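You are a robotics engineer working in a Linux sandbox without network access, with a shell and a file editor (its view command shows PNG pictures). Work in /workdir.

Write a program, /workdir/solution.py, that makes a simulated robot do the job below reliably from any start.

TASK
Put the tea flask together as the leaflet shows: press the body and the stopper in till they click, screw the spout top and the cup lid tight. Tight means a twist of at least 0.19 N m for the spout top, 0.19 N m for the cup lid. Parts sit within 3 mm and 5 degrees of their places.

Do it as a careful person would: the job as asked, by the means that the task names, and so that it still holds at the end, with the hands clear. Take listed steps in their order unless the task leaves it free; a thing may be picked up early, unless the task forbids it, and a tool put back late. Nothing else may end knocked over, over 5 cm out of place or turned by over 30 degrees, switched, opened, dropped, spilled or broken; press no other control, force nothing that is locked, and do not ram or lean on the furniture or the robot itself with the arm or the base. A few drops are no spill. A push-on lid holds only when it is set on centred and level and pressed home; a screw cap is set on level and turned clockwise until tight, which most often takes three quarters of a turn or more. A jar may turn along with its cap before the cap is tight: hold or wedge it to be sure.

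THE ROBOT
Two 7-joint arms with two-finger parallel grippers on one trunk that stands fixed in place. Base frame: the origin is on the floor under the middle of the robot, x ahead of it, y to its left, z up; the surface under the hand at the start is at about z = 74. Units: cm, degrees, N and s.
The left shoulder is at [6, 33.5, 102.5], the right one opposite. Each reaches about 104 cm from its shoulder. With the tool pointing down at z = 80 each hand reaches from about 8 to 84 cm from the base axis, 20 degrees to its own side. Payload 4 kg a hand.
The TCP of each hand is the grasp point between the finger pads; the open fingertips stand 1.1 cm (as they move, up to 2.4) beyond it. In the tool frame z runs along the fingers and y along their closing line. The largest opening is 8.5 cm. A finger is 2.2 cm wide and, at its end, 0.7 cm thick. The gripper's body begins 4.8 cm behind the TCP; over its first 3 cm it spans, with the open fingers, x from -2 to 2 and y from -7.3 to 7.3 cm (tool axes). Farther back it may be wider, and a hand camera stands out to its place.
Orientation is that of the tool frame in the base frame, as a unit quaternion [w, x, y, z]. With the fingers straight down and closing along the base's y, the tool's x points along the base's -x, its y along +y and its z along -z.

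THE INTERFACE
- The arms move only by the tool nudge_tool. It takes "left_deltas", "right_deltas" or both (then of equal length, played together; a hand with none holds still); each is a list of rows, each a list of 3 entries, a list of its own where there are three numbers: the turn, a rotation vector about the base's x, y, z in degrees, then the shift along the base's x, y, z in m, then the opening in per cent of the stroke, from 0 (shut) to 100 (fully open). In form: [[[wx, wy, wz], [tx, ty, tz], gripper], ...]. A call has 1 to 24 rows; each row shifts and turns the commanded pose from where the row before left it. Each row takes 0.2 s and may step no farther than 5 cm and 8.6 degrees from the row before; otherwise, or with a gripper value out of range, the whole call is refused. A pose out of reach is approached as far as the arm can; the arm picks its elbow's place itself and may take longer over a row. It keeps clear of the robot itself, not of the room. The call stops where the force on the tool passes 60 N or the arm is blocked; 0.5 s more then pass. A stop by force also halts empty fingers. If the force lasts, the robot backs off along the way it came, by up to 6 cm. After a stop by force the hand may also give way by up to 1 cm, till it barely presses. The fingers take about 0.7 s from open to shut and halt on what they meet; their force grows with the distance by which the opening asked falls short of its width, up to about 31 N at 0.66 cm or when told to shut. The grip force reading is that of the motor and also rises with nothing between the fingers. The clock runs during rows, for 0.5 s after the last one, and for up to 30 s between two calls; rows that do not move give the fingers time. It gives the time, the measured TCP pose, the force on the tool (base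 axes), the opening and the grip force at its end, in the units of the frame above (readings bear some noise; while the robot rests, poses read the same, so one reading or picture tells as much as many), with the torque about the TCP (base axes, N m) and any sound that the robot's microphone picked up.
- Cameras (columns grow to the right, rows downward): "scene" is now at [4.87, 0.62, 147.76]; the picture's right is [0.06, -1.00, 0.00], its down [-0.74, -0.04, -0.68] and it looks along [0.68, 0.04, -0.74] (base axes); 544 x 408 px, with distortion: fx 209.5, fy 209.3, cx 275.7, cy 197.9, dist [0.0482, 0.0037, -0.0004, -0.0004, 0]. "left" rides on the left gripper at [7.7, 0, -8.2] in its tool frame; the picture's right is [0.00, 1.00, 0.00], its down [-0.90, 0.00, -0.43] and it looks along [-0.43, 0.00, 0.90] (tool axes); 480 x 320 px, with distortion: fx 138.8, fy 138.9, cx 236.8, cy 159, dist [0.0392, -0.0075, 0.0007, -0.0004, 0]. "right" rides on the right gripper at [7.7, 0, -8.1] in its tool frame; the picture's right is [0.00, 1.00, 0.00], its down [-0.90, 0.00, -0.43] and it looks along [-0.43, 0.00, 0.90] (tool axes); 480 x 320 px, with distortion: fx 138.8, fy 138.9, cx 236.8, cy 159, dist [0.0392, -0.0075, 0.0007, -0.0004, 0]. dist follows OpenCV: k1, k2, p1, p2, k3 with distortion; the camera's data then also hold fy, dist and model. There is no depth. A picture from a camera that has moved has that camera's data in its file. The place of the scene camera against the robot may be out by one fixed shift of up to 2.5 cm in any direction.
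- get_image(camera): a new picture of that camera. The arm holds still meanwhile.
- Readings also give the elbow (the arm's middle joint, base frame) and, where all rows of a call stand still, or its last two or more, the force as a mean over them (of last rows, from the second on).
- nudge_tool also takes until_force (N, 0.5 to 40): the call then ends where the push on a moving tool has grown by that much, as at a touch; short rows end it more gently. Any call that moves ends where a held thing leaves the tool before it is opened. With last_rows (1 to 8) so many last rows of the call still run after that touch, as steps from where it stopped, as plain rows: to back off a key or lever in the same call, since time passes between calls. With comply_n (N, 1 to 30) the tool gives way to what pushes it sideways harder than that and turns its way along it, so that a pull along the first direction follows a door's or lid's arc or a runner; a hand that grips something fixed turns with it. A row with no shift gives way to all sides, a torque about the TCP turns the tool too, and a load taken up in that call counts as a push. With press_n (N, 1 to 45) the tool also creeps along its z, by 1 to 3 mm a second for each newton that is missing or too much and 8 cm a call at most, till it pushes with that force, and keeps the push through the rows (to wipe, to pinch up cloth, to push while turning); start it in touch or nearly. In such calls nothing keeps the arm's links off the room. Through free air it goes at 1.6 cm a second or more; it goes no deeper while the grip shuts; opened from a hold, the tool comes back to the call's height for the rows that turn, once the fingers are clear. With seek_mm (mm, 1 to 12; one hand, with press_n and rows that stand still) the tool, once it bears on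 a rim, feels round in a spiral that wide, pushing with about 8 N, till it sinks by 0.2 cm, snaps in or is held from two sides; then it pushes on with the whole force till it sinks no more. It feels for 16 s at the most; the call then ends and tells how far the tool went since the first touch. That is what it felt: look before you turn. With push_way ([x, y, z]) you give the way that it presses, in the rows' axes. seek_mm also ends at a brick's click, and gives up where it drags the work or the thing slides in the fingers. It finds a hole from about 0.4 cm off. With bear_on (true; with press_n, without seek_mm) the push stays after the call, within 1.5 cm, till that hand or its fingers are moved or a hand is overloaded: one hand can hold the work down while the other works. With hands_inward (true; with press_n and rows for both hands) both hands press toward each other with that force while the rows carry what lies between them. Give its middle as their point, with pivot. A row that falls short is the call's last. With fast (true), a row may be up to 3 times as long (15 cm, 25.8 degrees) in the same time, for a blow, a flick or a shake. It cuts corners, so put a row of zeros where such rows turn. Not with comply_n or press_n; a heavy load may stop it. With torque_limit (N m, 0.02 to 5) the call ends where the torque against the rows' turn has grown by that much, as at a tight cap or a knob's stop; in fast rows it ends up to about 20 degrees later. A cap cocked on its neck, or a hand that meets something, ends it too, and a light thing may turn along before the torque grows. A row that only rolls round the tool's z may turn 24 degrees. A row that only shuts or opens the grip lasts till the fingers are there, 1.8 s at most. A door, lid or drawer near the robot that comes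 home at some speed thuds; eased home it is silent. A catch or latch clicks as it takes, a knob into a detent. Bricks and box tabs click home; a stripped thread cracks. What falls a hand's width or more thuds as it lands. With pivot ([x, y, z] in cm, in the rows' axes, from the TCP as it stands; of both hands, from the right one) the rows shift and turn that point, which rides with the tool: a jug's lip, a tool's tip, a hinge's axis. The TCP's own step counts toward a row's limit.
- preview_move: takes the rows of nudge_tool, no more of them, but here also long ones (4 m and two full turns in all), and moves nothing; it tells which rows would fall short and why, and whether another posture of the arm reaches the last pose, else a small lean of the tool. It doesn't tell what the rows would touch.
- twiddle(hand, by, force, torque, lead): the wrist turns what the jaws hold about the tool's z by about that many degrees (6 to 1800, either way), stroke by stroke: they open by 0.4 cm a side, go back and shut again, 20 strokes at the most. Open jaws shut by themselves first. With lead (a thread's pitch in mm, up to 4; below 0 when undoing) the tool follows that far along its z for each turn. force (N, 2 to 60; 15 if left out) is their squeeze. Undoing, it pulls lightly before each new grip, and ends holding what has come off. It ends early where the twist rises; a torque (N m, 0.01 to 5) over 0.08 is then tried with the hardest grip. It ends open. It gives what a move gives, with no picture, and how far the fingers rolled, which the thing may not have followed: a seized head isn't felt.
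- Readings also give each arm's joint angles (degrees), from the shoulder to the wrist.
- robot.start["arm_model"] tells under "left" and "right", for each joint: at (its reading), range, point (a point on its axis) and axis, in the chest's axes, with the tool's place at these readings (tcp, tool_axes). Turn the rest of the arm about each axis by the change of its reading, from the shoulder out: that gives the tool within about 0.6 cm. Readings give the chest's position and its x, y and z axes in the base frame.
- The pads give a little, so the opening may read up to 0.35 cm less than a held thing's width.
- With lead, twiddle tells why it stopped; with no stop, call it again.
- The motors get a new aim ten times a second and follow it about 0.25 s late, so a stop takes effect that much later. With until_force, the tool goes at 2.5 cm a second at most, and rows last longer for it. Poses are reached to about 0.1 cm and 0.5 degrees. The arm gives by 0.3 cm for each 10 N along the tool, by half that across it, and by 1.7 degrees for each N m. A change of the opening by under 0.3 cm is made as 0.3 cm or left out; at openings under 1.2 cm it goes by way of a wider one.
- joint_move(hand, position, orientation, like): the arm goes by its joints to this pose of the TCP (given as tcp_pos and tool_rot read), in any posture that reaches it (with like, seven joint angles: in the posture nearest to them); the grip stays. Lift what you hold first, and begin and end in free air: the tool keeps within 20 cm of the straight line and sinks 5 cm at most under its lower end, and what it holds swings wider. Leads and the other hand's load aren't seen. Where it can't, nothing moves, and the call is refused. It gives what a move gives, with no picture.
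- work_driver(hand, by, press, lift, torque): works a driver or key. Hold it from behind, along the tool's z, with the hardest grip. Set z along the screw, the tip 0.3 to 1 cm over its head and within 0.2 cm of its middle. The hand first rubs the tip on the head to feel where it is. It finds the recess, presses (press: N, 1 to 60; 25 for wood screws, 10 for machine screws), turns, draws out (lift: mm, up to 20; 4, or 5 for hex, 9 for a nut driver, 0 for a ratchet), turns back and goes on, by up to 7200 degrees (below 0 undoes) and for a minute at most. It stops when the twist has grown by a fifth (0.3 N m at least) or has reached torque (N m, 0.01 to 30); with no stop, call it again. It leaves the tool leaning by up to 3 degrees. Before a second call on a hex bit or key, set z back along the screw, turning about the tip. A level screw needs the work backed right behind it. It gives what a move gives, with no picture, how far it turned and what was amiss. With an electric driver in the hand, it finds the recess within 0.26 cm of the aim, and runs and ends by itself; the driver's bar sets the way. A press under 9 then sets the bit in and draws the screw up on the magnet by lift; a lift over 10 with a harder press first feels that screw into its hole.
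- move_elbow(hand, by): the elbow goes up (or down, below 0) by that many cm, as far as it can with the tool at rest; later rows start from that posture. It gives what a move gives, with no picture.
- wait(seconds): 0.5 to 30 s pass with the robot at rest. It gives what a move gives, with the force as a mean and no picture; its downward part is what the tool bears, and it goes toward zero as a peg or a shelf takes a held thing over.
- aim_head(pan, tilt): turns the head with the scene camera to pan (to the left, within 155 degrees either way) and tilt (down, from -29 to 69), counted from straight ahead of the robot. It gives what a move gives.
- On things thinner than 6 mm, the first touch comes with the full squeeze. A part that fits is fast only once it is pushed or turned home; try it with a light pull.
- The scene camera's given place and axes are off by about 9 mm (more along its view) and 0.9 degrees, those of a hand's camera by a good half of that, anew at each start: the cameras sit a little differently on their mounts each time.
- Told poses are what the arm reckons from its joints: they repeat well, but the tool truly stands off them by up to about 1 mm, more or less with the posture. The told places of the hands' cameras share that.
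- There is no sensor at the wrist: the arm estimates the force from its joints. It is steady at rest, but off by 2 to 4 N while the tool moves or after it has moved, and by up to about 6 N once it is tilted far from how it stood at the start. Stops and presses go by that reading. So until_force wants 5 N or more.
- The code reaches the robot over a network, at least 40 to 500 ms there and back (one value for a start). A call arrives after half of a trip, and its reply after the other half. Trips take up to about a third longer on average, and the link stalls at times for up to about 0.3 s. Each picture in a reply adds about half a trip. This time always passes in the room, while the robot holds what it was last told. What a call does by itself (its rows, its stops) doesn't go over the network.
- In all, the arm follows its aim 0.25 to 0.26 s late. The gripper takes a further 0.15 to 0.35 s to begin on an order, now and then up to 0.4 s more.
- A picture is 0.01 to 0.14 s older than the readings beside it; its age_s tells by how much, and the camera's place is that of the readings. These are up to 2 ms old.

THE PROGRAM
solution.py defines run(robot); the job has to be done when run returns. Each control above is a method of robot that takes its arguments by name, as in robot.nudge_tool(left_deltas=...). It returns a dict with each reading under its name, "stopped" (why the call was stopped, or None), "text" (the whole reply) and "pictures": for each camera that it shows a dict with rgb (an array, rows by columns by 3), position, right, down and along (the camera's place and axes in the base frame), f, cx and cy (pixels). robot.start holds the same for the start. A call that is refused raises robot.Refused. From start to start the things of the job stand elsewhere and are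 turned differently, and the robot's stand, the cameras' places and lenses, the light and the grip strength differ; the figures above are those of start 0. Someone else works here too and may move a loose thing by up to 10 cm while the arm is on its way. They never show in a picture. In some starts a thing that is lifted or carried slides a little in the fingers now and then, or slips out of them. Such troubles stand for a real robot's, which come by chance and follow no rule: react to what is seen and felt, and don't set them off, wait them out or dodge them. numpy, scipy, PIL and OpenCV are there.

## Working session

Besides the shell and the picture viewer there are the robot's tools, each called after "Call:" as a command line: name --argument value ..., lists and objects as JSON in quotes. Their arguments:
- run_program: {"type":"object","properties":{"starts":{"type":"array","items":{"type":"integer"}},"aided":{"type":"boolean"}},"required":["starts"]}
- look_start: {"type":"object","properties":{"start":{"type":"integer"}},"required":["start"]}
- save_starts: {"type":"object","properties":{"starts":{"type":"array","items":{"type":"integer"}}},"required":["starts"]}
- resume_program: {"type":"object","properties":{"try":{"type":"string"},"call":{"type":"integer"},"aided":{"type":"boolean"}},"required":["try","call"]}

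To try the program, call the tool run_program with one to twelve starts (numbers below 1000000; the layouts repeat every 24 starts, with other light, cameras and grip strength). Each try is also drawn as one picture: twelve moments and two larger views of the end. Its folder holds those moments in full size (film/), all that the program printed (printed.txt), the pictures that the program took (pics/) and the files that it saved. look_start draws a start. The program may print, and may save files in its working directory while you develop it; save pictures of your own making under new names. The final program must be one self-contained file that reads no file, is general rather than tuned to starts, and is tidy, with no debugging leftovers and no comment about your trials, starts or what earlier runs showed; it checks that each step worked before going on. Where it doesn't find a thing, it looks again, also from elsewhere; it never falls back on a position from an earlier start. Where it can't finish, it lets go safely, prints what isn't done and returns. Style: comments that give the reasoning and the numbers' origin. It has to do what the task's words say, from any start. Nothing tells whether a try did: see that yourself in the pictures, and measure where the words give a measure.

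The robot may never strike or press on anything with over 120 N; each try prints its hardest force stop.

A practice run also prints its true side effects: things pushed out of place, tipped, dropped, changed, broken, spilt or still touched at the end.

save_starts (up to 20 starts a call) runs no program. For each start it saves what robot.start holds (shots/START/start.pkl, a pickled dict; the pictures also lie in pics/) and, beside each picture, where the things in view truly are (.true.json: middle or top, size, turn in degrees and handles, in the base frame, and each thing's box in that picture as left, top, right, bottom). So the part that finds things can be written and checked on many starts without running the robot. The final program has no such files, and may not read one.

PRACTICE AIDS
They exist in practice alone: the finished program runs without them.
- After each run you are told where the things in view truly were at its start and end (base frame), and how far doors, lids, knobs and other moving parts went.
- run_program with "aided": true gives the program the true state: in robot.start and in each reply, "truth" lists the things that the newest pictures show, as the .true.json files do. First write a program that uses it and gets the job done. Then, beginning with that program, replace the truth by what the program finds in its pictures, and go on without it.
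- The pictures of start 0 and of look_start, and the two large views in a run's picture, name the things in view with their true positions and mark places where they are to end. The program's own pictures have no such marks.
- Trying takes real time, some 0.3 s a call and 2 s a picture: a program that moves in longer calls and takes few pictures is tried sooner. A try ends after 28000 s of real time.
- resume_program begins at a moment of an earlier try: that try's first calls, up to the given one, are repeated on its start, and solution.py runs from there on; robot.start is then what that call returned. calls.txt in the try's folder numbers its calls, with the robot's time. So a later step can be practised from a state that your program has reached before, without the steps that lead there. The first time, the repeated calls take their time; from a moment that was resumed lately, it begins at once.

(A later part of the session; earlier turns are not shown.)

```bash
cd /workdir; ls -R runs/004_start5; head -c 5000 runs/004_start5/printed.txt | tail -c 3600; grep -n "real" runs/004_start5/printed.txt | head; head -20 runs/004_start5/calls.txt | cut -c1-300
```

```text
runs/004_start5:
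calls.txt
film
film.png
pics
printed.txt
solution.py

runs/004_start5/film:
00_0s.png
01_0s.png
02_6s.png
03_6s.png
04_6s.png
05_6s.png
06_11s.png
07_11s.png
08_11s.png
09_11s.png
10_15s.png
11_15s.png

runs/004_start5/pics:
000_left.json
000_left.png
000_right.json
000_right.png
000_scene.json
000_scene.png
007_right.json
007_right.png
009_right.json
009_right.png
011_right.json
011_right.png
014_right.json
014_right.png
016_right.json
016_right.png
018_right.json
018_right.png
020_right.json
020_right.png
, 104.94]
left_tool_rot: [-0.001, 0.001, 1.0, 0.0]
left_force: [-0.4, -0.4, 0.3]
left_ft_torque: [-0.04, 0.03, 0.04]
left_grip_width: 8.53
left_finger_force: 0.1
left_joint angles: [-25.5, 14.1, -28.8, 91.7, 6.9, 76.1, 175.9]
left_elbow: [14.69, 37.81, 143.39]
right_tcp_pos: [46.87, -27.47, 105.1]
right_tool_rot: [0.001, -0.001, 1.0, -0.001]
right_force: [0.3, 0.4, -1.1]
right_ft_torque: [-0.08, 0.08, 0.11]
right_grip_width: 8.53
right_finger_force: 0.0
right_joint angles: [-39.0, 35.1, -80.7, 87.0, 34.8, 87.2, 138.4]
right_elbow: [23.7, -48.7, 137.3]
left joints allow a turn about the tool's z of: [0.0, -360.0]
chest position: [0.01, 0.01, 102.48]
chest axes: [[1.0, 0.0, 0.0], [0.0, 1.0, 0.0], [0.0, 0.0, 1.0]]
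head pan, tilt: [-0.7, 52.1]
real 2.001347780227661 []
t: 5.5
left_tcp_pos: [45.05, 34.93, 104.95]
left_tool_rot: [0.0, 0.001, 1.0, 0.0]
left_force: [-1.1, -0.4, 0.2]
left_ft_torque: [0.01, -0.1, -0.03]
left_grip_width: 8.53
left_finger_force: 0.0
left_joint angles: [-25.6, 14.0, -28.8, 91.7, 6.9, 76.1, 175.9]
left_elbow: [14.69, 37.81, 143.39]
right_tcp_pos: [52.4, -18.56, 104.91]
right_tool_rot: [0.002, -0.525, 0.851, -0.001]
right_force: [0.0, -0.4, -1.2]
right_ft_torque: [-0.03, -0.02, 0.11]
right_grip_width: 8.53
right_finger_force: 0.0
right_joint angles: [-15.1, 65.1, -113.2, 73.1, 70.5, 117.6, 175.4]
right_elbow: [42.2, -44.19, 120.69]
right hand out of reach, approached as far as the arm can: row 9 (row 9: joint 6, 7 at its end (1 is at the shoulder); short by 0.7 cm and 4.0 degrees)
right joints allow a turn about the tool's z of: [360.0, 0.0]
chest position: [0.01, 0.01, 102.48]
chest axes: [[1.0, 0.0, 0.0], [0.0, 1.0, 0.0], [0.0, 0.0, 1.0]]
head pan, tilt: [-0.7, 52.1]
dict_keys(['stopped', 'text', 't', 'left_tcp_pos', 'left_tool_rot', 'left_force', 'left_ft_torque', 'left_grip_width', 'left_finger_force', 'left_joint angles', 'left_elbow', 'right_tcp_pos', 'right_tool_rot', 'right_force', 'right_ft_torque', 'right_grip_width', 'right_finger_force', 'right_joint angles', 'right_elbow', 'right hand out of reach, approached as far as the arm can', "right joints allow a turn about the tool's z of", 'chest position', 'chest axes', 'head pan, tilt', 'truth', 'pictures'])
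real 1.6434342861175537 []
t: 6.6
left_tcp_pos: [45.05, 34.92, 104.95]
left_tool_rot: [-0.001, 0.001, 1.0, 0.0]
left_force: [-1.1, -0.4, 0.3]
left_ft_torque: [-0.01, -0.08, -0.02]
left_grip_width: 8.53
left_finger_force: 0.1
left_joint angles: [-25.6, 14.0, -28.8, 91.7, 6.9, 76.1, 175.9]
left_elbow: [14.69, 37.81, 143.39]
right_tcp_pos: [52.39, -18.55, 104.87]
right_tool_rot: [0.002, -0.528, 0.849, -0.001]
right_force: [-0.7, -0.2, -1.4]
right_ft_torque: [0.01, -0.1, 0.06]
right_grip_width: 8.53
right_finger_force: 0.1
right_joint angles: [-15.2, 65.1, -113.2, 73.2, 70.4, 117.5, 175.7]
right_elbow: [42.19, -44.29, 120.69]
right hand out of reach, approached as far as the arm can: row 1 (row 1: joint 6, 7 at its end (1 is at the shoulder); short by 0.6 cm and 7.0 degrees)
right joints allow a turn about the tool's z of: [360.0, 0.0]
chest position: [0.01, 0.01, 102.48]
chest axes: [[1.0, 0.0, 0.0], [0.0, 1.0, 0.0], [0.0, 0.0, 1.0]]
head pan, tilt: [-0.7, 52.1]
{'stopped': None, 'text': 'every row is in reach', 'every row is in reach': '', 'truth': [{'name': 'flask boot', 'centre': [60.6, -4.9, 74.8], 'size': [6.2, 6.2, 1.6], 'yaw': 123.0, 'tilt': 0, 'foot_top_z': [74.0, 75.6]}, {'name': 'cork sleeve', 'centre': [50.7, -3.2, 76.4], 'size': [5.9, 5.9, 4.8], 'yaw': -74.0, 'tilt': 0, 'foot_top_z': [74.0, 78.8]}, {'name': 'carry ring', 'centre': [74.5, 18.8, 73:real 3.604052782058716 []
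25:real 2.001347780227661 []
49:real 1.6434342861175537 []
73:real 0.710439920425415 []
97:real 1.124729871749878 []
120:real 0.9464304447174072 []
143:real 0.9662749767303467 []
166:real 0.7889580726623535 []
189:real 0.7401981353759766 []
212:real 0.8432872295379639 []
1 3.0 s nudge_tool
2 5.5 s nudge_tool
3 6.6 s nudge_tool
4 6.8 s preview_move
5 7.7 s nudge_tool
6 7.9 s get_image
7 8.9 s nudge_tool
8 9.1 s get_image
9 10.1 s nudge_tool
10 10.3 s get_image
11 11.3 s nudge_tool
12 11.5 s get_image
13 12.5 s nudge_tool
14 12.7 s get_image
15 13.7 s nudge_tool
16 13.9 s get_image
17 14.9 s nudge_tool
18 15.1 s get_image
```

```bash
cd /workdir; mkdir -p dev; cat > dev/kin.py <<'E'
import numpy as np
from scipy.spatial.transform import Rotation as Ro
def q2R(q): return Ro.from_quat([q[1],q[2],q[3],q[0]]).as_matrix()
def R2q(R):
    x,y,z,w=Ro.from_matrix(R).as_quat(); return [float(w),float(x),float(y),float(z)]
def frame(z,x):
    z=np.array(z,float); z/=np.linalg.norm(z); x=np.array(x,float); x-=z*(x@z); x/=np.linalg.norm(x)
    return np.column_stack([x,np.cross(z,x),z])
def rot(a,t):
    K=np.array([[0,-a[2],a[1]],[a[2],0,-a[0]],[-a[1],a[0],0]]); return np.eye(3)+np.sin(t)*K+(1-np.cos(t))*K@K
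class Arm:
    def __init__(s,start,hand):
        m=start['arm_model'][hand]; C=np.array(start['chest axes']).T; c=np.array(start['chest position'])
        s.at=np.array(m['at']); s.rng=np.array(m['range']); s.pt=np.array(m['point'])@C.T+c
        s.ax=np.array(m['axis'])@C.T; s.ax/=np.linalg.norm(s.ax,axis=1)[:,None]
        s.tcp=C@np.array(m['tcp'])+c; s.R=C@np.array(m['tool_axes']).T
    def fk(s,q):
        R=np.eye(3); t=np.zeros(3); P=[];A=[]
        for i in range(7):
            P.append(R@s.pt[i]+t); A.append(R@s.ax[i])
            Ri=rot(s.ax[i],np.radians(q[i]-s.at[i])); t=t+R@(s.pt[i]-Ri@s.pt[i]); R=R@Ri
        return R@s.tcp+t,R@s.R,np.array(P),np.array(A)
    def ik(s,p,R,q,it=100):
        q=np.array(q,float)
        for k in range(it):
            pp,RR,P,A=s.fk(q)
            e=np.r_[p-pp,30*Ro.from_matrix(R@RR.T).as_rotvec()]
            J=np.vstack([np.cross(A,pp-P).T,30*A.T])
            Ji=J.T@np.linalg.inv(J@J.T+4*np.eye(6))
            mid=s.rng.mean(1); half=(s.rng[:,1]-s.rng[:,0])/2
            u=(q-mid)/half
            n=-0.3*u**5*(k<it-10)
            dq=Ji@e+(np.eye(7)-np.linalg.pinv(J)@J)@n
            dq*=min(1,0.3/np.abs(dq).max())
            q=np.clip(q+np.degrees(dq),s.rng[:,0],s.rng[:,1])
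        return q,np.linalg.norm(e)
E
cat > tmp/t.py <<'E'
import sys; sys.path.insert(0,'dev')
from kin import *
import pickle
np.set_printoptions(linewidth=200,suppress=True,precision=1)
d=pickle.load(open('shots/5/start.pkl','rb'))
for h in ['left','right']:
    a=Arm(d,h)
    print(h,a.fk(np.zeros(7)))
    sg=1 if h=='left' else -1
    for p in ([55,0,80],[55,0,100],[70,0,80],[45,sg*20,80],[80,sg*20,80],[70,-sg*20,80]):
      for yaw in (0,90*sg,-90*sg,180):
        R=frame([0,0,-1],[np.cos(np.radians(yaw)),np.sin(np.radians(yaw)),0])
        q0=a.at.copy(); q0[6]=0
        print(p,yaw,*a.ik(np.array(p),R,q0))
E
python3 tmp/t.py; grep -E "joint angles" runs/004_start5/printed.txt | head -4
```

```text
left (array([  6. ,  32.9, 206.9]), array([[-1.,  0., -0.],
       [-0., -1.,  0.],
       [-0.,  0.,  1.]]), array([[  6. ,  33. ,  89.6],
       [  6. ,  33.6, 102.5],
       [  6. ,  34.2, 123.5],
       [  6. ,  33.5, 144.6],
       [  6. ,  32.9, 165.4],
       [  6. ,  32.9, 176. ],
       [  6. ,  32.9, 192.7]]), array([[ 0.,  0., -1.],
       [-0.,  1.,  0.],
       [-0., -0.,  1.],
       [-0.,  1.,  0.],
       [-0., -0.,  1.],
       [-0.,  1., -0.],
       [-0.,  0.,  1.]]))
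[55, 0, 80] 0 [ 28.   52.6 -11.8  71.9  11.2  56.6 -41.4] 3.548889632825895e-14
[55, 0, 80] 90 [  50.7   54.9   34.1   73.3  -31.6   61.2 -102.8] 2.1276919520763117e-14
[55, 0, 80] -90 [ 21.2  54.9 -26.1  71.6  24.8  59.   39.7] 4.284550190680124e-14
[55, 0, 80] 180 [ 10.4  63.6 -53.9  71.   50.7  69.2 114.8] 4.78710566950063e-14
[55, 0, 100] 0 [ 30.4  41.8  -8.   54.1   5.4  84.5 -36.9] 3.2880009195514675e-14
[55, 0, 100] 90 [  46.1   42.6   28.6   55.1  -19.    86.2 -112.9] 4.02920630512949e-14
[55, 0, 100] -90 [ 26.8  42.6 -16.6  53.8  11.2  84.9  49.8] 2.2583653926424977e-14
[55, 0, 100] 180 [ 15.2  49.1 -50.3  53.1  35.6  90.4 126.8] 2.2962399896283002e-14
[70, 0, 80] 0 [ 26.9  75.2  -2.4  19.    2.3  85.8 -27.6] 8.15891475212079e-12
[70, 0, 80] 90 [  30.    75.    19.1   19.7  -18.5   86.3 -113.6] 1.1554058308828114e-11
[70, 0, 80] -90 [ 25.4  75.7 -13.   18.7  12.7  86.   60.4] 1.987475805667748e-11
[70, 0, 80] 180 [ 21.8  78.8 -47.9  18.   46.7  88.9 145. ] 3.63231320591066e-14
[45, 20, 80] 0 [  7.7  35.7 -15.  111.7  15.5  34.5 -32.9] 4.336727644167145e-14
[45, 20, 80] 90 [ 34.   35.6  22.5 112.8 -22.3  35.9 -87. ] 3.943281044236271e-14
[45, 20, 80] -90 [ -4.3  39.6 -33.2 111.2  33.6  39.1  40.4] 3.112132318886541e-14
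[45, 20, 80] 180 [-20.7  54.9 -64.6 110.7  60.7  57.9 106.8] 5.339015038200557e-14
[80, 20, 80] 0 [  9.4  84.3  26.1   2.  -26.3  97.  -10.9] 5.064081585634564
[80, 20, 80] 90 [  11.1   82.5   86.4    2.   -86.3   95.5 -100.5] 1.7810732682397636
[80, 20, 80] -90 [ 10.8  86.7 -15.7   2.   16.   99.3  81.5] 8.896422328760174
[80, 20, 80] 180 [ 14.2  86.3 -63.    2.   63.9  96.9 175. ] 9.434829569675713
[70, -20, 80] 0 [ 37.1  92.4  15.7   2.  -17.2 110.1 -46. ] 28.686220531878114
[70, -20, 80] 90 [  38.6   83.2   88.3    2.   -88.4   87.6 -133.4] 8.709439300905009
[70, -20, 80] -90 [ 42.5  96.7 -13.2   2.   15.5 117.   60.1] 36.64436547590174
[70, -20, 80] 180 [ 49.3  98.3 -35.7   2.   42.8 117.  171.2] 43.25925918179133
right (array([  6. , -32.8, 207. ]), array([[-1.,  0., -0.],
       [-0., -1.,  0.],
       [-0.,  0.,  1.]]), array([[  6. , -33. ,  89.6],
       [  6. , -33.5, 102.5],
       [  6. , -34.2, 123.5],
       [  6. , -33.5, 144.6],
       [  6. , -32.9, 165.4],
       [  6. , -32.9, 176. ],
       [  6. , -32.8, 192.7]]), array([[ 0.,  0.,  1.],
       [-0.,  1.,  0.],
       [ 0., -0., -1.],
       [-0.,  1., -0.],
       [ 0., -0., -1.],
       [-0.,  1., -0.],
       [ 0., -0., -1.]]))
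[55, 0, 80] 0 [ 18.7  56.1 -31.4  71.6  29.9  60.3 -53.5] 3.52724602299938e-14
[55, 0, 80] -90 [  47.3   53.4   26.9   73.2  -25.1   59.1 -107. ] 4.725612353956231e-14
[55, 0, 80] 90 [ 15.7  58.1 -38.6  71.4  36.6  62.6  32.5] 2.4025542102133466e-14
[55, 0, 80] 180 [ 10.   64.  -55.   71.1  51.7  69.7 114.3] 5.343730662926746e-14
[55, 0, 100] 0 [ 25.3  42.9 -20.3  53.9  13.7  85.2 -41.7] 2.5736755809215902e-14
[55, 0, 100] -90 [  43.    41.8   21.4   55.   -14.1   85.3 -115.6] 3.5037476065868095e-14
[55, 0, 100] 90 [ 23.5  43.6 -24.9  53.8  16.9  85.6  46.6] 6.430135561378796e-14
[55, 0, 100] 180 [ 14.9  49.3 -51.   53.2  36.1  90.5 126.5] 1.9110027449236622e-14
[70, 0, 80] 0 [ 24.4  76.  -19.8  19.   19.2  86.1 -30.8] 2.5090981380950843e-11
[70, 0, 80] -90 [  27.7   74.9    3.9   19.6   -3.8   85.6 -116.4] 4.5313567614207856e-11
[70, 0, 80] 90 [ 23.4  76.7 -28.4  18.7  27.6  86.7  57.7] 3.7369369944811486e-11
[70, 0, 80] 180 [ 21.3  79.3 -52.9  18.2  51.6  89.4 144.2] 3.508990723433794e-12
[45, -20, 80] 0 [-10.1  42.7 -42.4 111.1  42.2  43.  -57.4] 3.378167088958482e-14
[45, -20, 80] -90 [ 27.9  34.6  13.7 112.6 -13.8  34.3 -95.1] 6.003241999302799e-14
[45, -20, 80] 90 [-16.   47.9 -53.5 110.9  51.9  49.4  24.1] 3.7184277629863136e-14
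[45, -20, 80] 180 [-21.2  55.8 -66.  110.7  61.7  59.1 106. ] 3.007082882341512e-14
[80, -20, 80] 0 [ 12.6  86.9 -42.2   2.   42.8  98.7  -6. ] 9.5631921098751
[80, -20, 80] -90 [ 10.5  86.5 -13.    2.   13.2  99.2 -98.8] 8.51968283695493
[80, -20, 80] 90 [ 14.   86.4 -60.6   2.   61.5  97.1  85.2] 9.517583722615894
[80, -20, 80] 180 [ 15.   85.1 -81.2   2.   82.1  94.9 175. ] 9.035768138788246
[70, 20, 80] 0 [ 50.   98.3 -37.7   2.   45.3 117.   -6.8] 43.95001953030406
[70, 20, 80] -90 [  43.5   97.   -17.4    2.    20.4  117.  -116.6] 37.347767434844954
[70, 20, 80] 90 [ 55.4  94.4 -57.7   2.   65.  108.7  87.5] 42.454723354502676
[70, 20, 80] 180 [ 56.7  88.2 -78.6   2.   81.2  94.5 167.8] 34.82171604968233
left_joint angles: [-25.5, 14.1, -28.8, 91.7, 6.9, 76.1, 175.9]
right_joint angles: [-39.0, 35.1, -80.7, 87.0, 34.8, 87.2, 138.4]
left_joint angles: [-25.6, 14.0, -28.8, 91.7, 6.9, 76.1, 175.9]
right_joint angles: [-15.1, 65.1, -113.2, 73.1, 70.5, 117.6, 175.4]
```

```bash
cd /workdir; cat dev/kin.py > solution.py; cat >> solution.py <<'E'
def run(robot):
    st={'r':robot.start}
    arms={h:Arm(robot.start,h) for h in ('left','right')}
    def short(hand):
        r=st['r']; print(r['t'],r['stopped'],r[hand+'_tcp_pos'],r[hand+'_joint angles'],[l for l in r['text'].split('\n') if 'reach' in l or 'block' in l])
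    def go(hand,p,R,g=100):
        r=st['r']; p0=np.array(r[hand+'_tcp_pos']); R0=q2R(r[hand+'_tool_rot'])
        w=Ro.from_matrix(R@R0.T).as_rotvec(degrees=True); d=np.array(p)-p0
        n=int(max(1,np.ceil(np.linalg.norm(w)/8),np.ceil(np.linalg.norm(d)/4)))
        rows=[[list(w/n),list(d/n/100),g]]*n
        for i in range(0,n,24):
            st['r']=robot.nudge_tool(**{hand+'_deltas':rows[i:i+24]})
        short(hand)
    def jm(hand,p,R):
        q,e=arms[hand].ik(np.array(p,float),R,[20,40,0,70,0,60,0])
        print('ik',q.round(),e)
        st['r']=robot.joint_move(hand=hand,position=list(map(float,p)),orientation=R2q(R),like=list(q))
        short(hand)
    T={t['name']:t for t in robot.start['truth']}
    jm('left',[45,35,105],frame([0,0,-1],[1,0,0]))
    jm('right',[55,-15,105],frame([0,0,-1],[1,0,0]))
    robot.get_image(camera='scene')
    jm('right',[70,-8,100],frame([1,0,-0.1],[0,0,1]))
    go('right',[75,-8,92],frame([1,0,-0.1],[0,0,1]))
    print(robot.get_image(camera='right')['text'])
    for y in (4,-8,-20):
        go('right',[82,y,92],frame([1,0,-0.1],[0,0,1]))
        robot.get_image(camera='right')
        go('right',[79,y,85],frame([1,0,-0.1],[0,0,1]))
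        robot.get_image(camera='right')
        go('right',[79,y,92],frame([1,0,-0.1],[0,0,1]))
E
```

```text
(no output)
```

Call:
run_program --starts '[5]' --aided true

```text
start 5: the program ran to its end; ended at 39 s after 21 calls; force stops 0; side effects: none; picture: runs/005_start5/film.png
truly, at the start (base frame, cm): flask boot middle [60.6, -4.9, 74.8], turned 123.0 degrees; cork sleeve middle [50.7, -3.2, 76.4], turned -74.0 degrees; carry ring middle [74.5, 18.8, 74.4], turned 55.0 degrees; tea basket middle [70.0, -11.2, 77.0], turned 148.0 degrees; strainer lid middle [54.6, -14.9, 75.0], turned -1.0 degrees; flask body middle [59.6, 14.6, 76.6], turned 14.0 degrees; spout top middle [52.0, -23.3, 76.8], turned -71.0 degrees; stopper middle [65.9, 3.0, 75.0], turned 23.0 degrees; cup lid middle [64.8, -24.7, 76.4], turned 107.0 degrees; leaflet middle [92.1, -8.1, 87.3], turned -90.0 degrees
truly, at the end (base frame, cm): flask boot middle [60.6, -4.9, 74.8], turned 123.0 degrees; cork sleeve middle [50.7, -3.2, 76.4], turned -74.0 degrees; carry ring middle [74.5, 18.8, 74.4], turned 55.0 degrees; tea basket middle [70.0, -11.2, 77.0], turned 148.0 degrees; strainer lid middle [54.6, -14.9, 75.0], turned -1.0 degrees; flask body middle [59.6, 14.6, 76.6], turned 14.0 degrees; spout top middle [52.0, -23.3, 76.8], turned -71.0 degrees; stopper middle [65.9, 3.0, 75.0], turned 23.0 degrees; cup lid middle [64.8, -24.7, 76.4], turned 107.0 degrees; leaflet middle [92.1, -8.1, 87.3], turned -90.0 degrees
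ik [ 2. 12.  6. 93. -1. 76.  5.] 4.655075576912437e-14
7.7 None [45.04, 34.97, 105.08] [2.5, 11.6, 6.9, 92.5, -1.4, 75.9, 4.5] []
ik [ 22.  30.   3.  66.  -1.  84. -19.] 1.92244504945665e-14
16.5 None [54.98, -14.99, 104.96] [20.8, 29.7, 1.1, 66.0, -0.3, 84.2, -19.8] []
ik [ 71.  57.  53. 114. -32. -42. -24.] 4.99241719894901e-14
24.2 None [69.99, -8.03, 99.97] [70.2, 56.1, 51.2, 114.3, -33.2, -43.3, -22.5] []
25.6 None [74.98, -7.91, 91.95] [63.0, 68.4, 47.3, 104.6, -35.6, -45.4, -26.4] []
taken
27.4 None [82.04, 3.93, 92.12] [66.0, 78.8, 57.8, 75.8, -65.7, -21.7, -3.1] []
28.8 None [78.93, 4.0, 84.96] [68.0, 84.4, 53.9, 78.7, -65.2, -28.5, -8.7] []
30.2 None [79.04, 3.99, 91.95] [69.4, 77.2, 57.1, 81.5, -62.7, -23.4, -6.1] []
31.8 None [82.02, -8.02, 92.04] [56.1, 70.9, 47.8, 91.9, -34.3, -38.9, -24.3] []
33.2 None [79.0, -7.94, 84.96] [58.4, 78.7, 45.9, 94.2, -39.5, -44.9, -26.6] []
34.6 None [78.95, -8.05, 92.0] [59.0, 69.4, 47.5, 97.8, -34.3, -41.6, -25.2] []
36.1 None [82.04, -19.89, 92.0] [44.4, 68.0, 45.8, 101.8, -16.7, -52.7, -35.1] []
37.6 None [78.93, -20.09, 85.03] [45.6, 76.3, 43.1, 104.4, -23.2, -60.5, -36.4] []
39.0 None [79.01, -20.1, 91.95] [46.1, 66.7, 45.4, 107.8, -16.7, -56.7, -35.0] []
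```

```bash
cd /workdir; ls runs/005_start5/pics; cat > dev/mont.py <<'E'
import sys, cv2, numpy as np
# mont.py out cols scale files...
out,cols,sc=sys.argv[1],int(sys.argv[2]),float(sys.argv[3])
ims=[]
for f in sys.argv[4:]:
    crop=None
    if '@' in f: f,c=f.split('@'); crop=list(map(int,c.split(',')))
    im=cv2.imread(f)
    if crop: im=im[crop[1]:crop[3],crop[0]:crop[2]]
    im=cv2.resize(im,None,fx=sc,fy=sc,interpolation=cv2.INTER_CUBIC if sc>1 else cv2.INTER_AREA)
    cv2.putText(im,f.split('/')[-1][:-4],(2,12),0,0.45,(0,255,255),1)
    ims.append(im)
H=max(i.shape[0] for i in ims); W=max(i.shape[1] for i in ims)
rows=(len(ims)+cols-1)//cols
M=np.zeros((rows*H,cols*W,3),np.uint8)
for k,i in enumerate(ims): M[k//cols*H:k//cols*H+i.shape[0],k%cols*W:k%cols*W+i.shape[1]]=i
cv2.imwrite(out,M)
E
python3 dev/mont.py tmp/a.png 3 1.2 $(ls runs/005_start5/pics/*right.png | tail -7)
```

```text
000_left.json
000_left.png
000_right.json
000_right.png
000_scene.json
000_scene.png
005_scene.json
005_scene.png
009_right.json
009_right.png
011_right.json
011_right.png
013_right.json
013_right.png
017_right.json
017_right.png
019_right.json
019_right.png
023_right.json
023_right.png
025_right.json
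025_right.png
```

View /workdir/tmp/a.png

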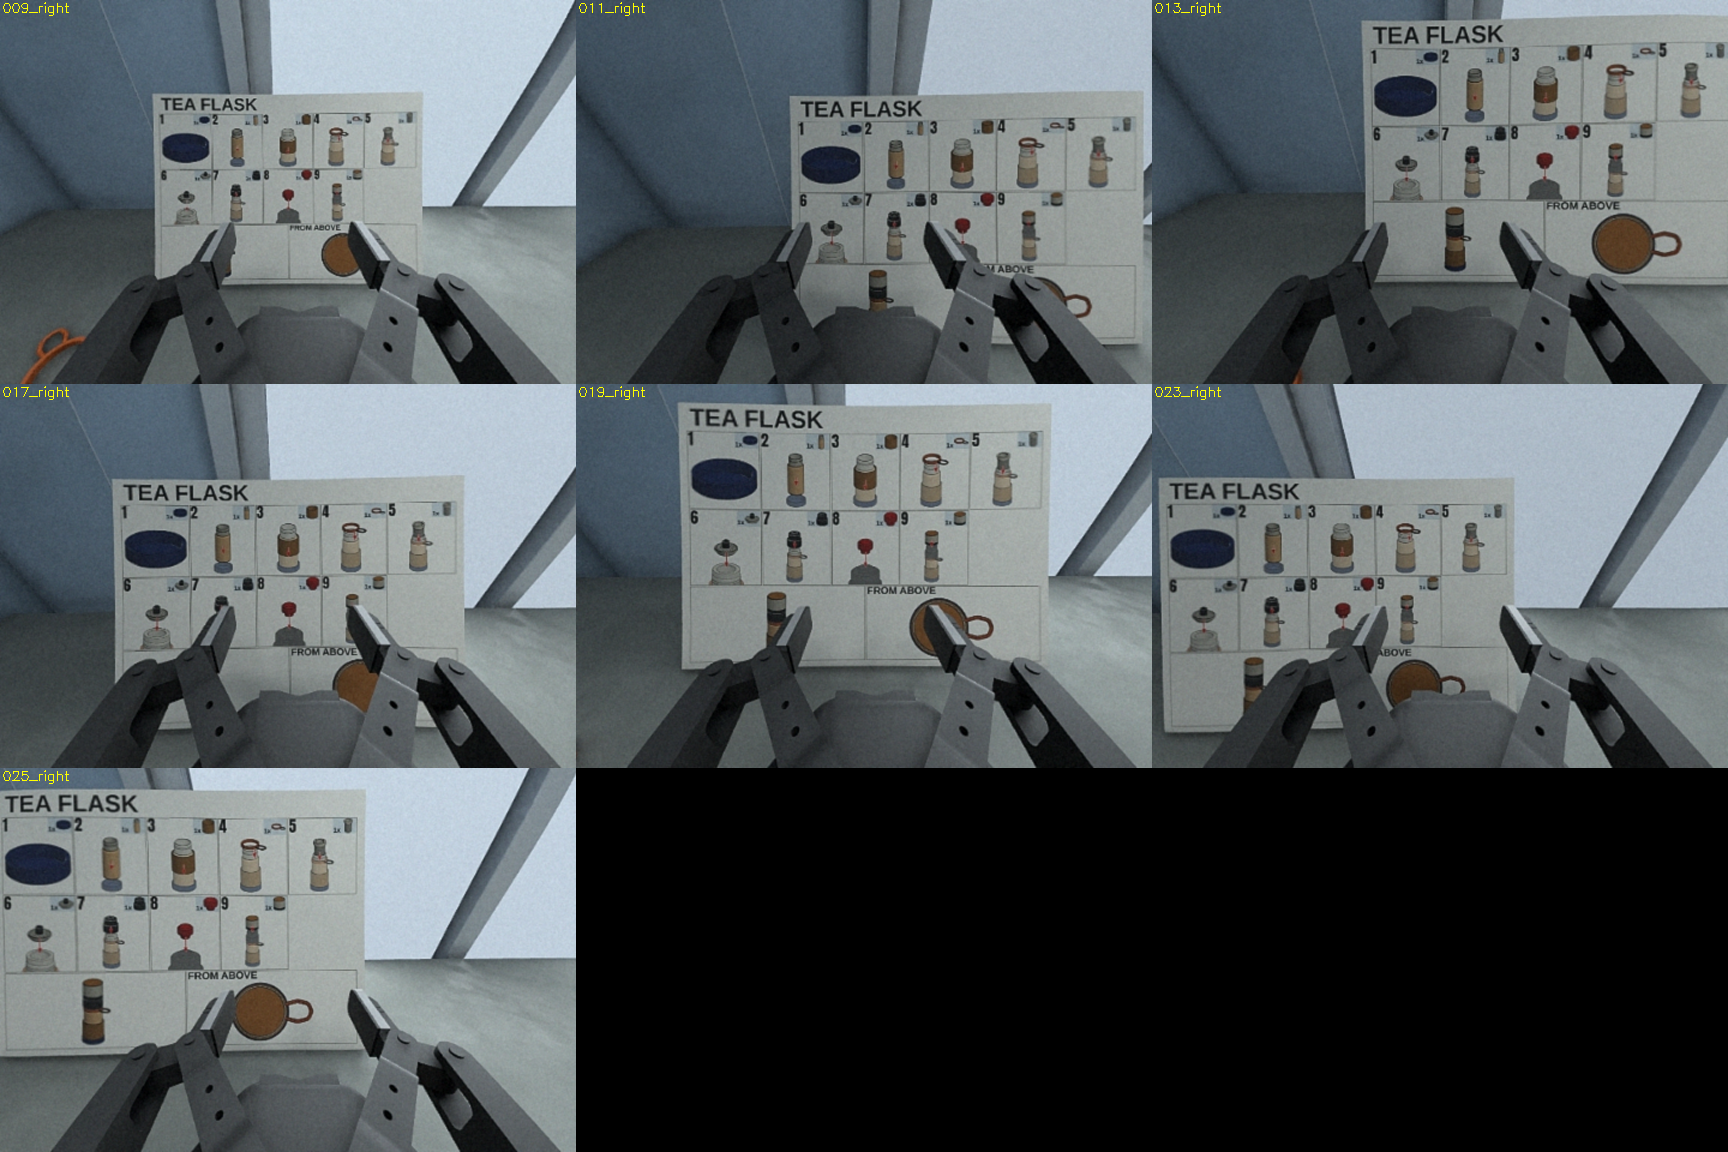

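```bash
cd /workdir; cat > dev/exp_base.py <<'E'
class X:
    def __init__(s,robot):
        s.robot=robot; s.r=robot.start
        s.arms={h:Arm(robot.start,h) for h in ('left','right')} if 'arm_model' in robot.start else None
        s.g={h:(100 if s.r[h+'_grip_width']>8 else 0) for h in ('left','right')}
    def short(s,hand,tag=''):
        r=s.r; print(tag,r['t'],r['stopped'],r[hand+'_tcp_pos'],'F',r[hand+'_force'],'T',r[hand+'_ft_torque'],'w',r[hand+'_grip_width'],r[hand+'_finger_force'],[l for l in r['text'].split('\n') if not l.startswith(('t:','left_','right_','chest','head'))])
    def pose(s,hand): return np.array(s.r[hand+'_tcp_pos']),q2R(s.r[hand+'_tool_rot'])
    def go(s,hand,p,R=None,g=None,step=4,tag='',**kw):
        if g is not None: s.g[hand]=g
        p0,R0=s.pose(hand)
        if R is None: R=R0
        w=Ro.from_matrix(R@R0.T).as_rotvec(degrees=True); d=np.array(p)-p0
        n=int(max(1,np.ceil(np.linalg.norm(w)/8),np.ceil(np.linalg.norm(d)/step)))
        rows=[[list(w/n),list(d/n/100),s.g[hand]]]*n
        for i in range(0,n,24):
            s.r=s.robot.nudge_tool(**{hand+'_deltas':rows[i:i+24]},**kw)
            if s.r['stopped']: break
        s.short(hand,tag)
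    def grip(s,hand,g):
        s.g[hand]=g
        s.r=s.robot.nudge_tool(**{hand+'_deltas':[[[0,0,0],[0,0,0],g]]*2}); s.short(hand,'grip')
    def jm(s,hand,p,R,q0=[20,40,0,70,0,60,0]):
        q,e=s.arms[hand].ik(np.array(p,float),R,q0)
        print('ik',q.round(),e)
        s.r=s.robot.joint_move(hand=hand,position=list(map(float,p)),orientation=R2q(R),like=list(q))
        s.short(hand)
    def pic(s,cam):
        r=s.robot.get_image(camera=cam); return r
def down(yaw,tilt=0):
    c,sn=np.cos(np.radians(yaw)),np.sin(np.radians(yaw)); t=np.radians(tilt)
    return frame([c*np.sin(t),sn*np.sin(t),-np.cos(t)],[c*np.cos(t),sn*np.cos(t),np.sin(t)])
E
cat dev/kin.py dev/exp_base.py > solution.py; cat >> solution.py <<'E'
def run(robot):
    x=X(robot)
    T={t['name']:t for t in robot.start['truth']}
    x.jm('left',[40,35,105],down(0))
    x.jm('right',[55,-15,105],down(0))
    x.jm('right',[70,-8,100],down(0,85))
    x.go('right',[82,-8,92],down(0,85))
    for y,z in ((5,90),(-8,90),(-18,90),(-18,83),(-8,83),(5,83)):
        x.go('right',[89 if z>85 else 87,y,z],down(0,80),until_force=6) if (y,z)==(5,90) and 0 else x.go('right',[88 if z>85 else 86,y,z+2],down(0,80))
        x.pic('right')
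    x.go('right',[80,-8,100],down(0,85))
    x.jm('right',[55,-15,105],down(0))
    # left camera as a side viewer
    x.jm('left',[42,12,100],down(-90,90))
    for n,zg in (('flask boot',75.9),('cork sleeve',77.5),('tea basket',79),('strainer lid',76.2),('spout top',77.5),('stopper',76.2),('cup lid',77.5)):
        c=T[n]['centre']; print('==',n)
        w=T[n]['size'][0]
        x.go('right',[c[0],c[1],90],down(20),g=min(100,(w+2)/8.5*100))
        x.pic('right')
        x.go('right',[c[0],c[1],83],down(20)); x.pic('right')
        x.go('right',[c[0],c[1],zg+0.3],down(20))
        x.grip('right',0); x.pic('right')
        x.go('right',[c[0],c[1],92],down(20))
        x.go('right',[42,2,106.5],down(90+0))
        x.pic('left')
        x.go('right',[42,2,112],down(90+0))
        x.pic('left')
        x.go('right',[42,4,106],down(90,60))
        x.pic('left')
        x.go('right',[c[0],c[1],95],down(20))
        x.go('right',[c[0],c[1],zg+0.35],down(20))
        x.grip('right',min(100,(w+2)/8.5*100))
        x.go('right',[c[0],c[1],90],down(20))
E
python3 - <<'E'
import re
s=open('/workdir/solution.py').read()
# keep the carrying hand's camera away from the viewing hand, and the viewer's fingers clear
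s=s.replace("x.jm('left',[42,12,100],down(-90,90))","x.jm('left',[50,9,98],down(-60,100))")
s=s.replace("x.go('right',[42,2,106.5],down(90+0))","x.go('right',[50,-5,107],down(20)); x.go('right',[50.5,8,107],down(20))")
s=s.replace("x.go('right',[42,2,112],down(90+0))","x.go('right',[50.5,8,112],down(20))")
s=s.replace("x.go('right',[42,4,106],down(90,60))","x.go('right',[52,5,108],down(90,50))")
s=s.replace("x.go('right',[c[0],c[1],95],down(20))","x.go('right',[50,-5,107],down(20)); x.go('right',[c[0],c[1],95],down(20))")
open('/workdir/solution.py','w').write(s)
E
```

```text
(no output)
```

Call:
run_program --starts '[5]' --aided true

```text
start 5: the program crashed; ended at 48 s after 19 calls; force stops 0; side effects: none; picture: runs/006_start5/film.png
truly, at the start (base frame, cm): flask boot middle [60.6, -4.9, 74.8], turned 123.0 degrees; cork sleeve middle [50.7, -3.2, 76.4], turned -74.0 degrees; carry ring middle [74.5, 18.8, 74.4], turned 55.0 degrees; tea basket middle [70.0, -11.2, 77.0], turned 148.0 degrees; strainer lid middle [54.6, -14.9, 75.0], turned -1.0 degrees; flask body middle [59.6, 14.6, 76.6], turned 14.0 degrees; spout top middle [52.0, -23.3, 76.8], turned -71.0 degrees; stopper middle [65.9, 3.0, 75.0], turned 23.0 degrees; cup lid middle [64.8, -24.7, 76.4], turned 107.0 degrees; leaflet middle [92.1, -8.1, 87.3], turned -90.0 degrees
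truly, at the end (base frame, cm): flask boot middle [60.6, -4.9, 74.8], turned 123.0 degrees; cork sleeve middle [50.7, -3.2, 76.4], turned -74.0 degrees; carry ring middle [74.5, 18.8, 74.4], turned 55.0 degrees; tea basket middle [70.0, -11.2, 77.0], turned 148.0 degrees; strainer lid middle [54.6, -14.9, 75.0], turned -1.0 degrees; flask body middle [59.6, 14.6, 76.6], turned 14.0 degrees; spout top middle [52.0, -23.3, 76.8], turned -71.0 degrees; stopper middle [65.9, 3.0, 75.0], turned 23.0 degrees; cup lid middle [64.8, -24.7, 76.4], turned 107.0 degrees; leaflet middle [92.1, -8.1, 87.3], turned -90.0 degrees
 F [0.8, -0.1, -1.4] T [0.07, 0.12, 0.04] w 8.53 0.1 []
ik [ 71.  57.  52. 114. -33. -44. -24.] 1.2447223046797538e-13
 24.0 None [70.01, -7.99, 100.0] F [-2.0, 2.2, -1.9] T [0.25, -0.22, 0.09] w 8.53 0.0 []
 25.7 None [81.97, -8.0, 91.92] F [-0.2, 1.7, -2.4] T [0.37, -0.27, 0.11] w 8.53 0.0 ["right joints allow a turn about the tool's z of: [300.0, -350.0]"]
 27.6 None [87.95, 5.01, 92.06] F [-1.4, 1.3, -2.1] T [0.22, -0.21, 0.22] w 8.53 0.0 ["right joints allow a turn about the tool's z of: [160.0, -330.0]"]
 29.9 None [88.12, -7.95, 92.07] F [0.5, 3.0, -2.9] T [0.27, -0.22, -0.19] w 8.53 0.0 ["right joints allow a turn about the tool's z of: [320.0, -360.0]"]
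 31.6 None [87.89, -18.06, 91.94] F [-0.9, 1.6, -1.8] T [0.25, -0.24, 0.04] w 8.53 0.0 ["right joints allow a turn about the tool's z of: [310.0, -340.0]"]
 33.0 None [86.06, -18.01, 85.06] F [-0.1, 0.8, -2.7] T [0.2, -0.43, 0.15] w 8.53 0.1 ["right joints allow a turn about the tool's z of: [290.0, -320.0]"]
 34.5 None [85.99, -8.04, 84.94] F [-1.0, 0.9, -2.5] T [0.25, -0.29, 0.18] w 8.53 0.1 ["right joints allow a turn about the tool's z of: [290.0, -350.0]"]
 37.1 None [86.07, 4.94, 85.09] F [-1.4, 0.1, -3.3] T [0.25, -0.37, 0.23] w 8.53 0.1 ["right joints allow a turn about the tool's z of: [300.0, -160.0]"]
 40.0 None [79.98, -7.83, 99.97] F [0.4, 0.9, -2.5] T [0.19, -0.27, 0.19] w 8.53 0.0 ["right joints allow a turn about the tool's z of: [320.0, -360.0]"]
ik [ 22.  30.   3.  66.  -1.  84. -19.] 1.92244504945665e-14
 47.2 None [55.05, -14.94, 105.0] F [0.1, 0.8, -1.0] T [0.05, 0.11, 0.09] w 8.53 0.1 []
ik [-39.  77. -46. 133.  70. -61.  31.] 5.475383239946498e-14
Traceback (most recent call last):
  File "solution.py", line 82, in run
    x.jm('left',[50,9,98],down(-60,100))
    ~~~~^^^^^^^^^^^^^^^^^^^^^^^^^^^^^^^^
  File "solution.py", line 62, in jm
    s.r=s.robot.joint_move(hand=hand,position=list(map(float,p)),orientation=R2q(R),like=list(q))
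        ~~~~~~~~~~~~~~~~~~^^^^^^^^^^^^^^^^^^^^^^^^^^^^^^^^^^^^^^^^^^^^^^^^^^^^^^^^^^^^^^^^^^^^^^^
Refused: it found no way there; nothing moved
```

```bash
cd /workdir; python3 dev/mont.py tmp/a.png 2 1.9 $(ls runs/006_start5/pics/*right.png | tail -6 | sed 's/$/@20,0,460,260/')
```

```text
(no output)
```

View /workdir/tmp/a.png

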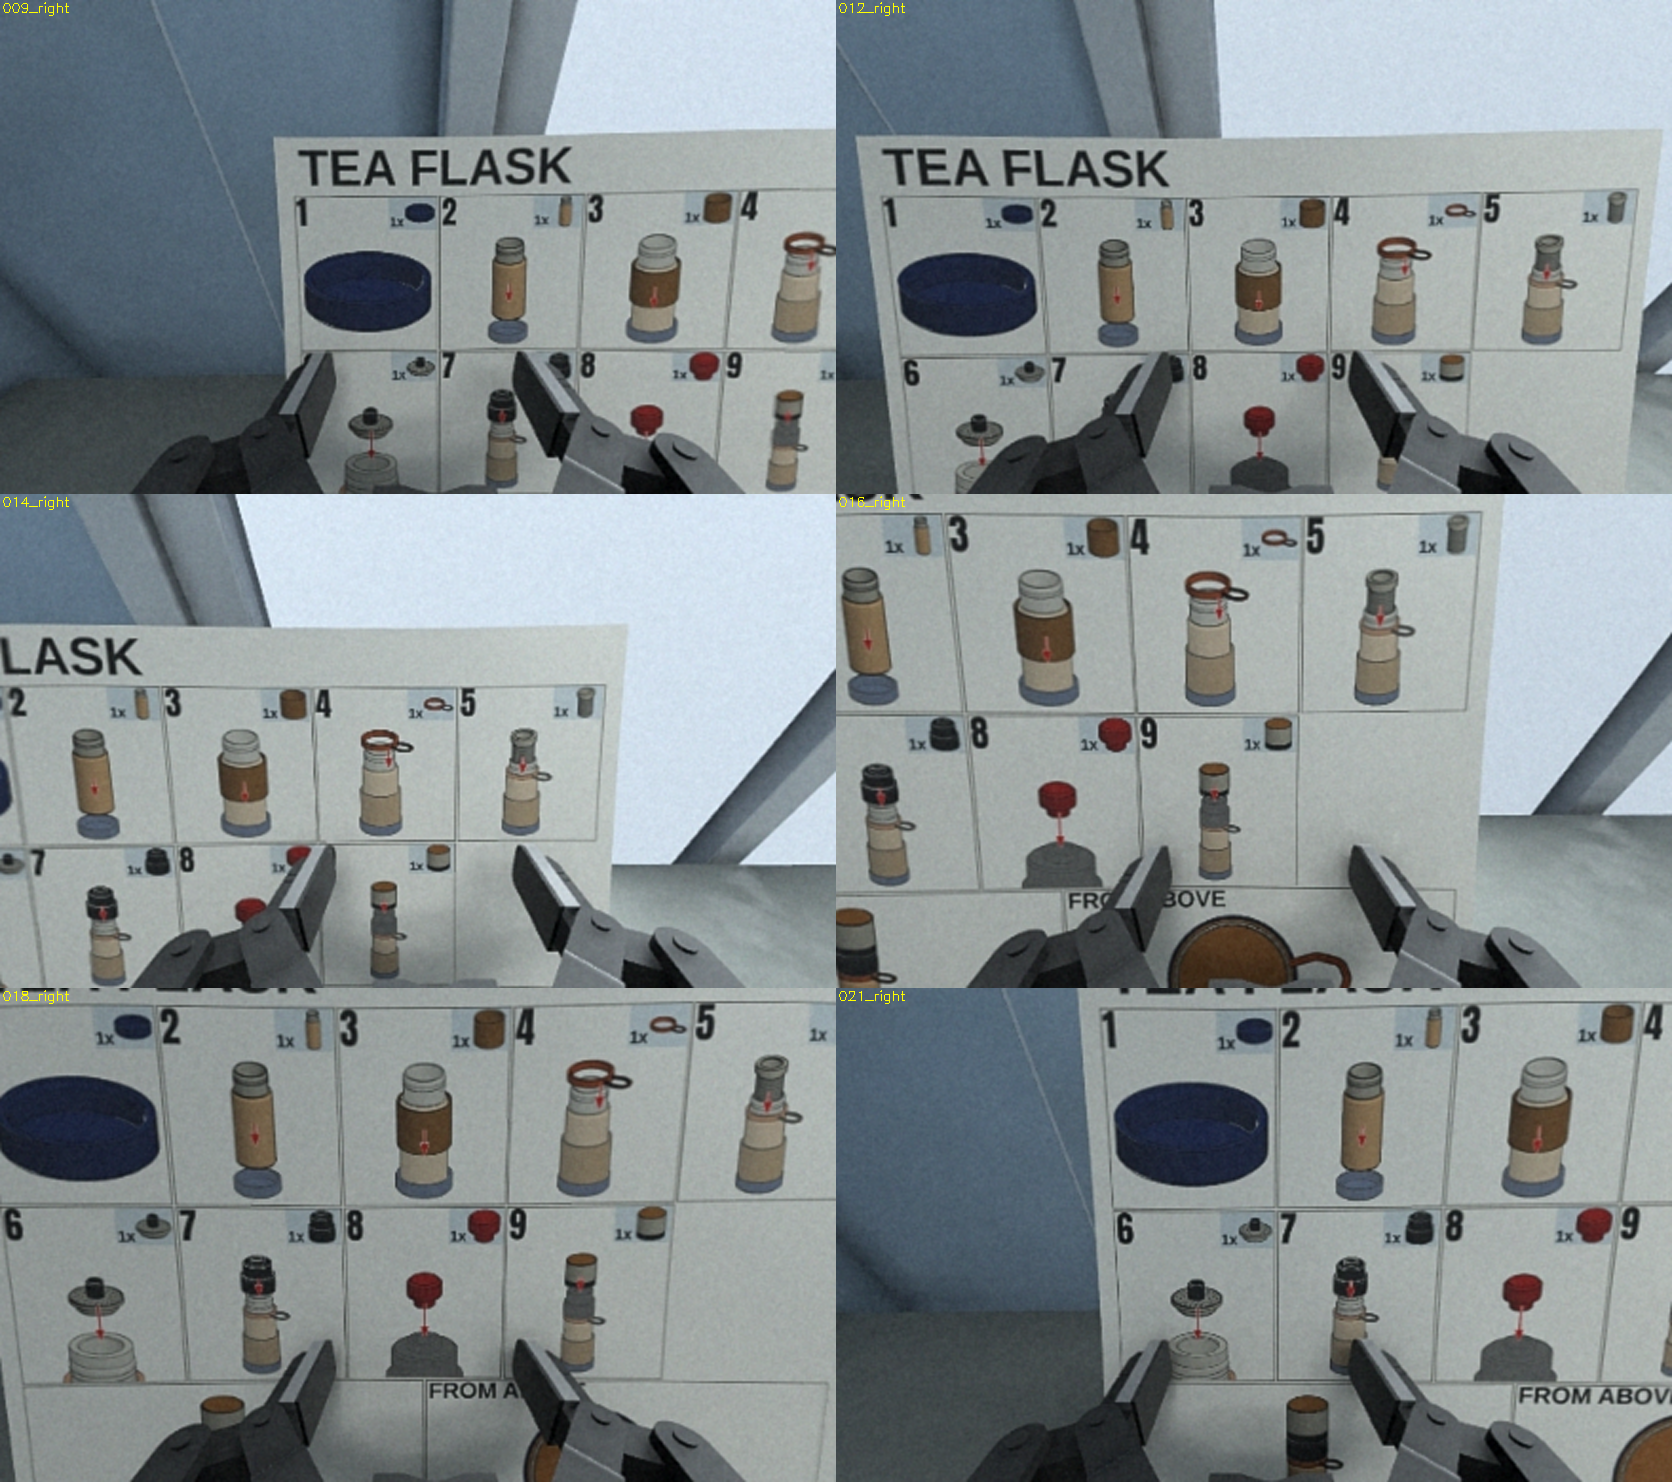

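```bash
cd /workdir; cat dev/kin.py dev/exp_base.py > solution.py; cat >> solution.py <<'E'
def run(robot):
    x=X(robot)
    T={t['name']:t for t in robot.start['truth']}
    x.jm('right',[50,-30,105],down(0))
    x.jm('left',[55,15,105],down(-45))
    x.go('left',[62,8,100],down(-50,90))
    x.go('left',[62,3,100],down(-50,90),g=100)
    u=np.array([np.cos(np.radians(-50)),np.sin(np.radians(-50)),0]); P=np.array([62,3,100.])
    for n,zg in (('flask boot',75.9),('cork sleeve',77.5),('tea basket',79),('strainer lid',76.2),('spout top',77.5),('stopper',76.2),('cup lid',77.5)):
        c=T[n]['centre']; print('==',n)
        w=T[n]['size'][0]
        x.go('left',P-8*u+[0,0,6],down(-50,90))
        x.go('right',[c[0],c[1],92],down(20),g=min(100,(w+2)/8.5*100))
        x.pic('right')
        x.go('right',[c[0],c[1],83],down(20)); x.pic('right')
        x.go('right',[c[0],c[1],zg+0.3],down(20))
        x.grip('right',0); x.pic('right')
        x.go('right',[c[0],c[1],92],down(20))
        x.go('right',[62,-12,108],down(-50))
        x.go('left',P,down(-50,90))
        x.go('right',P+0.5*u+[0,0,7.7],down(-50))
        x.pic('left')
        x.go('right',P+0.5*u+[0,0,12],down(-50))
        x.pic('left')
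        x.go('right',[62,-12,108],down(20))
        x.go('left',P-8*u+[0,0,6],down(-50,90))
        x.go('right',[c[0],c[1],92],down(20))
        x.go('right',[c[0],c[1],zg+0.35],down(20))
        x.grip('right',min(100,(w+2)/8.5*100))
        x.go('right',[c[0],c[1],90],down(20))
E
```

```text
(no output)
```

Call:
run_program --starts '[5]' --aided true

```text
start 5: the program ran to its end; ended at 228 s after 151 calls; force stops 1, the hardest at 64 N; side effects: pressed on wall e with the arm or base; picture: runs/007_start5/film.png
truly, at the start (base frame, cm): flask boot middle [60.6, -4.9, 74.8], turned 123.0 degrees; cork sleeve middle [50.7, -3.2, 76.4], turned -74.0 degrees; carry ring middle [74.5, 18.8, 74.4], turned 55.0 degrees; tea basket middle [70.0, -11.2, 77.0], turned 148.0 degrees; strainer lid middle [54.6, -14.9, 75.0], turned -1.0 degrees; flask body middle [59.6, 14.6, 76.6], turned 14.0 degrees; spout top middle [52.0, -23.3, 76.8], turned -71.0 degrees; stopper middle [65.9, 3.0, 75.0], turned 23.0 degrees; cup lid middle [64.8, -24.7, 76.4], turned 107.0 degrees; leaflet middle [92.1, -8.1, 87.3], turned -90.0 degrees
truly, at the end (base frame, cm): flask boot middle [60.6, -4.9, 74.8], turned 123.0 degrees; cork sleeve middle [50.7, -3.2, 76.4], turned -74.0 degrees; tea basket middle [70.1, -11.3, 77.0], turned 143.0 degrees; strainer lid middle [54.7, -14.9, 75.0], turned 16.0 degrees; flask body middle [59.6, 14.6, 76.6], turned 14.0 degrees; spout top middle [52.0, -23.4, 76.8], turned -71.0 degrees; stopper middle [65.9, 2.9, 75.0], turned 35.0 degrees; cup lid middle [64.9, -24.6, 76.4], turned 106.0 degrees; leaflet middle [92.1, -8.1, 87.3], turned -90.0 degrees
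hort by 1.5 cm and 0.0 degrees)', "right joints allow a turn about the tool's z of: [90.0, 0.0]", 'the left upper arm leant on something, up to 10 N', 'hardest press of base, trunk or arm so far: 87 N', 'stops so far: 23, the hardest at 64 N']
 215.8 None [62.19, -2.51, 107.79] F [0.4, 1.0, -2.2] T [-0.19, -0.01, 0.04] w 5.48 43.6 ['right hand out of reach, approached as far as the arm can: row 1 (row 1: joint 4, 6 at its end (1 is at the shoulder); short by 3.3 cm and 0.0 degrees)', "right joints allow a turn about the tool's z of: [90.0, 0.0]", 'the left upper arm leant on something, up to 8 N', 'hardest press of base, trunk or arm so far: 87 N', 'stops so far: 23, the hardest at 64 N']
 218.6 None [61.97, -11.97, 108.0] F [-0.5, 2.2, -1.9] T [-0.38, 0.06, 0.07] w 5.48 44.2 ["right joints allow a turn about the tool's z of: [180.0, -190.0]", 'hardest press of base, trunk or arm so far: 87 N', 'stops so far: 23, the hardest at 64 N']
 220.4 stopped in row 2 (left hand): the arm was blocked (upper arm on something outside); the commanded pose is now the measured one [53.34, -6.3, 105.1] F [-0.4, 0.0, 1.0] T [0.32, 0.2, 0.4] w 8.53 0.0 ["left joints allow a turn about the tool's z of: [270.0, -360.0]", 'the left upper arm leant on something, up to 57 N', 'hardest press of base, trunk or arm so far: 87 N', 'stops so far: 24, the hardest at 64 N', 'stopped in row 2 (left hand): the arm was blocked (upper arm on something outside); the commanded pose is now the measured one']
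 222.3 None [64.81, -24.73, 92.01] F [0.4, 0.2, -1.0] T [0.09, 0.13, 0.0] w 5.48 43.2 ["right joints allow a turn about the tool's z of: [210.0, -190.0]", 'hardest press of base, trunk or arm so far: 87 N', 'stops so far: 24, the hardest at 64 N']
 223.8 None [64.79, -24.55, 78.14] F [-1.1, 1.4, 3.3] T [-0.34, -0.01, 0.11] w 5.48 43.1 ["right joints allow a turn about the tool's z of: [220.0, -200.0]", 'hardest press of base, trunk or arm so far: 87 N', 'stops so far: 24, the hardest at 64 N']
grip 225.7 None [64.79, -24.56, 78.13] F [-0.8, 1.3, -1.3] T [-0.27, -0.09, 0.12] w 7.57 0.0 ["right joints allow a turn about the tool's z of: [220.0, -200.0]", 'hardest press of base, trunk or arm so far: 87 N', 'stops so far: 24, the hardest at 64 N']
 227.8 None [64.69, -24.81, 89.63] F [-0.4, 1.4, -2.0] T [-0.23, 0.04, 0.1] w 7.57 0.1 ["right joints allow a turn about the tool's z of: [210.0, -190.0]", 'hardest press of base, trunk or arm so far: 87 N', 'stops so far: 24, the hardest at 64 N']
```

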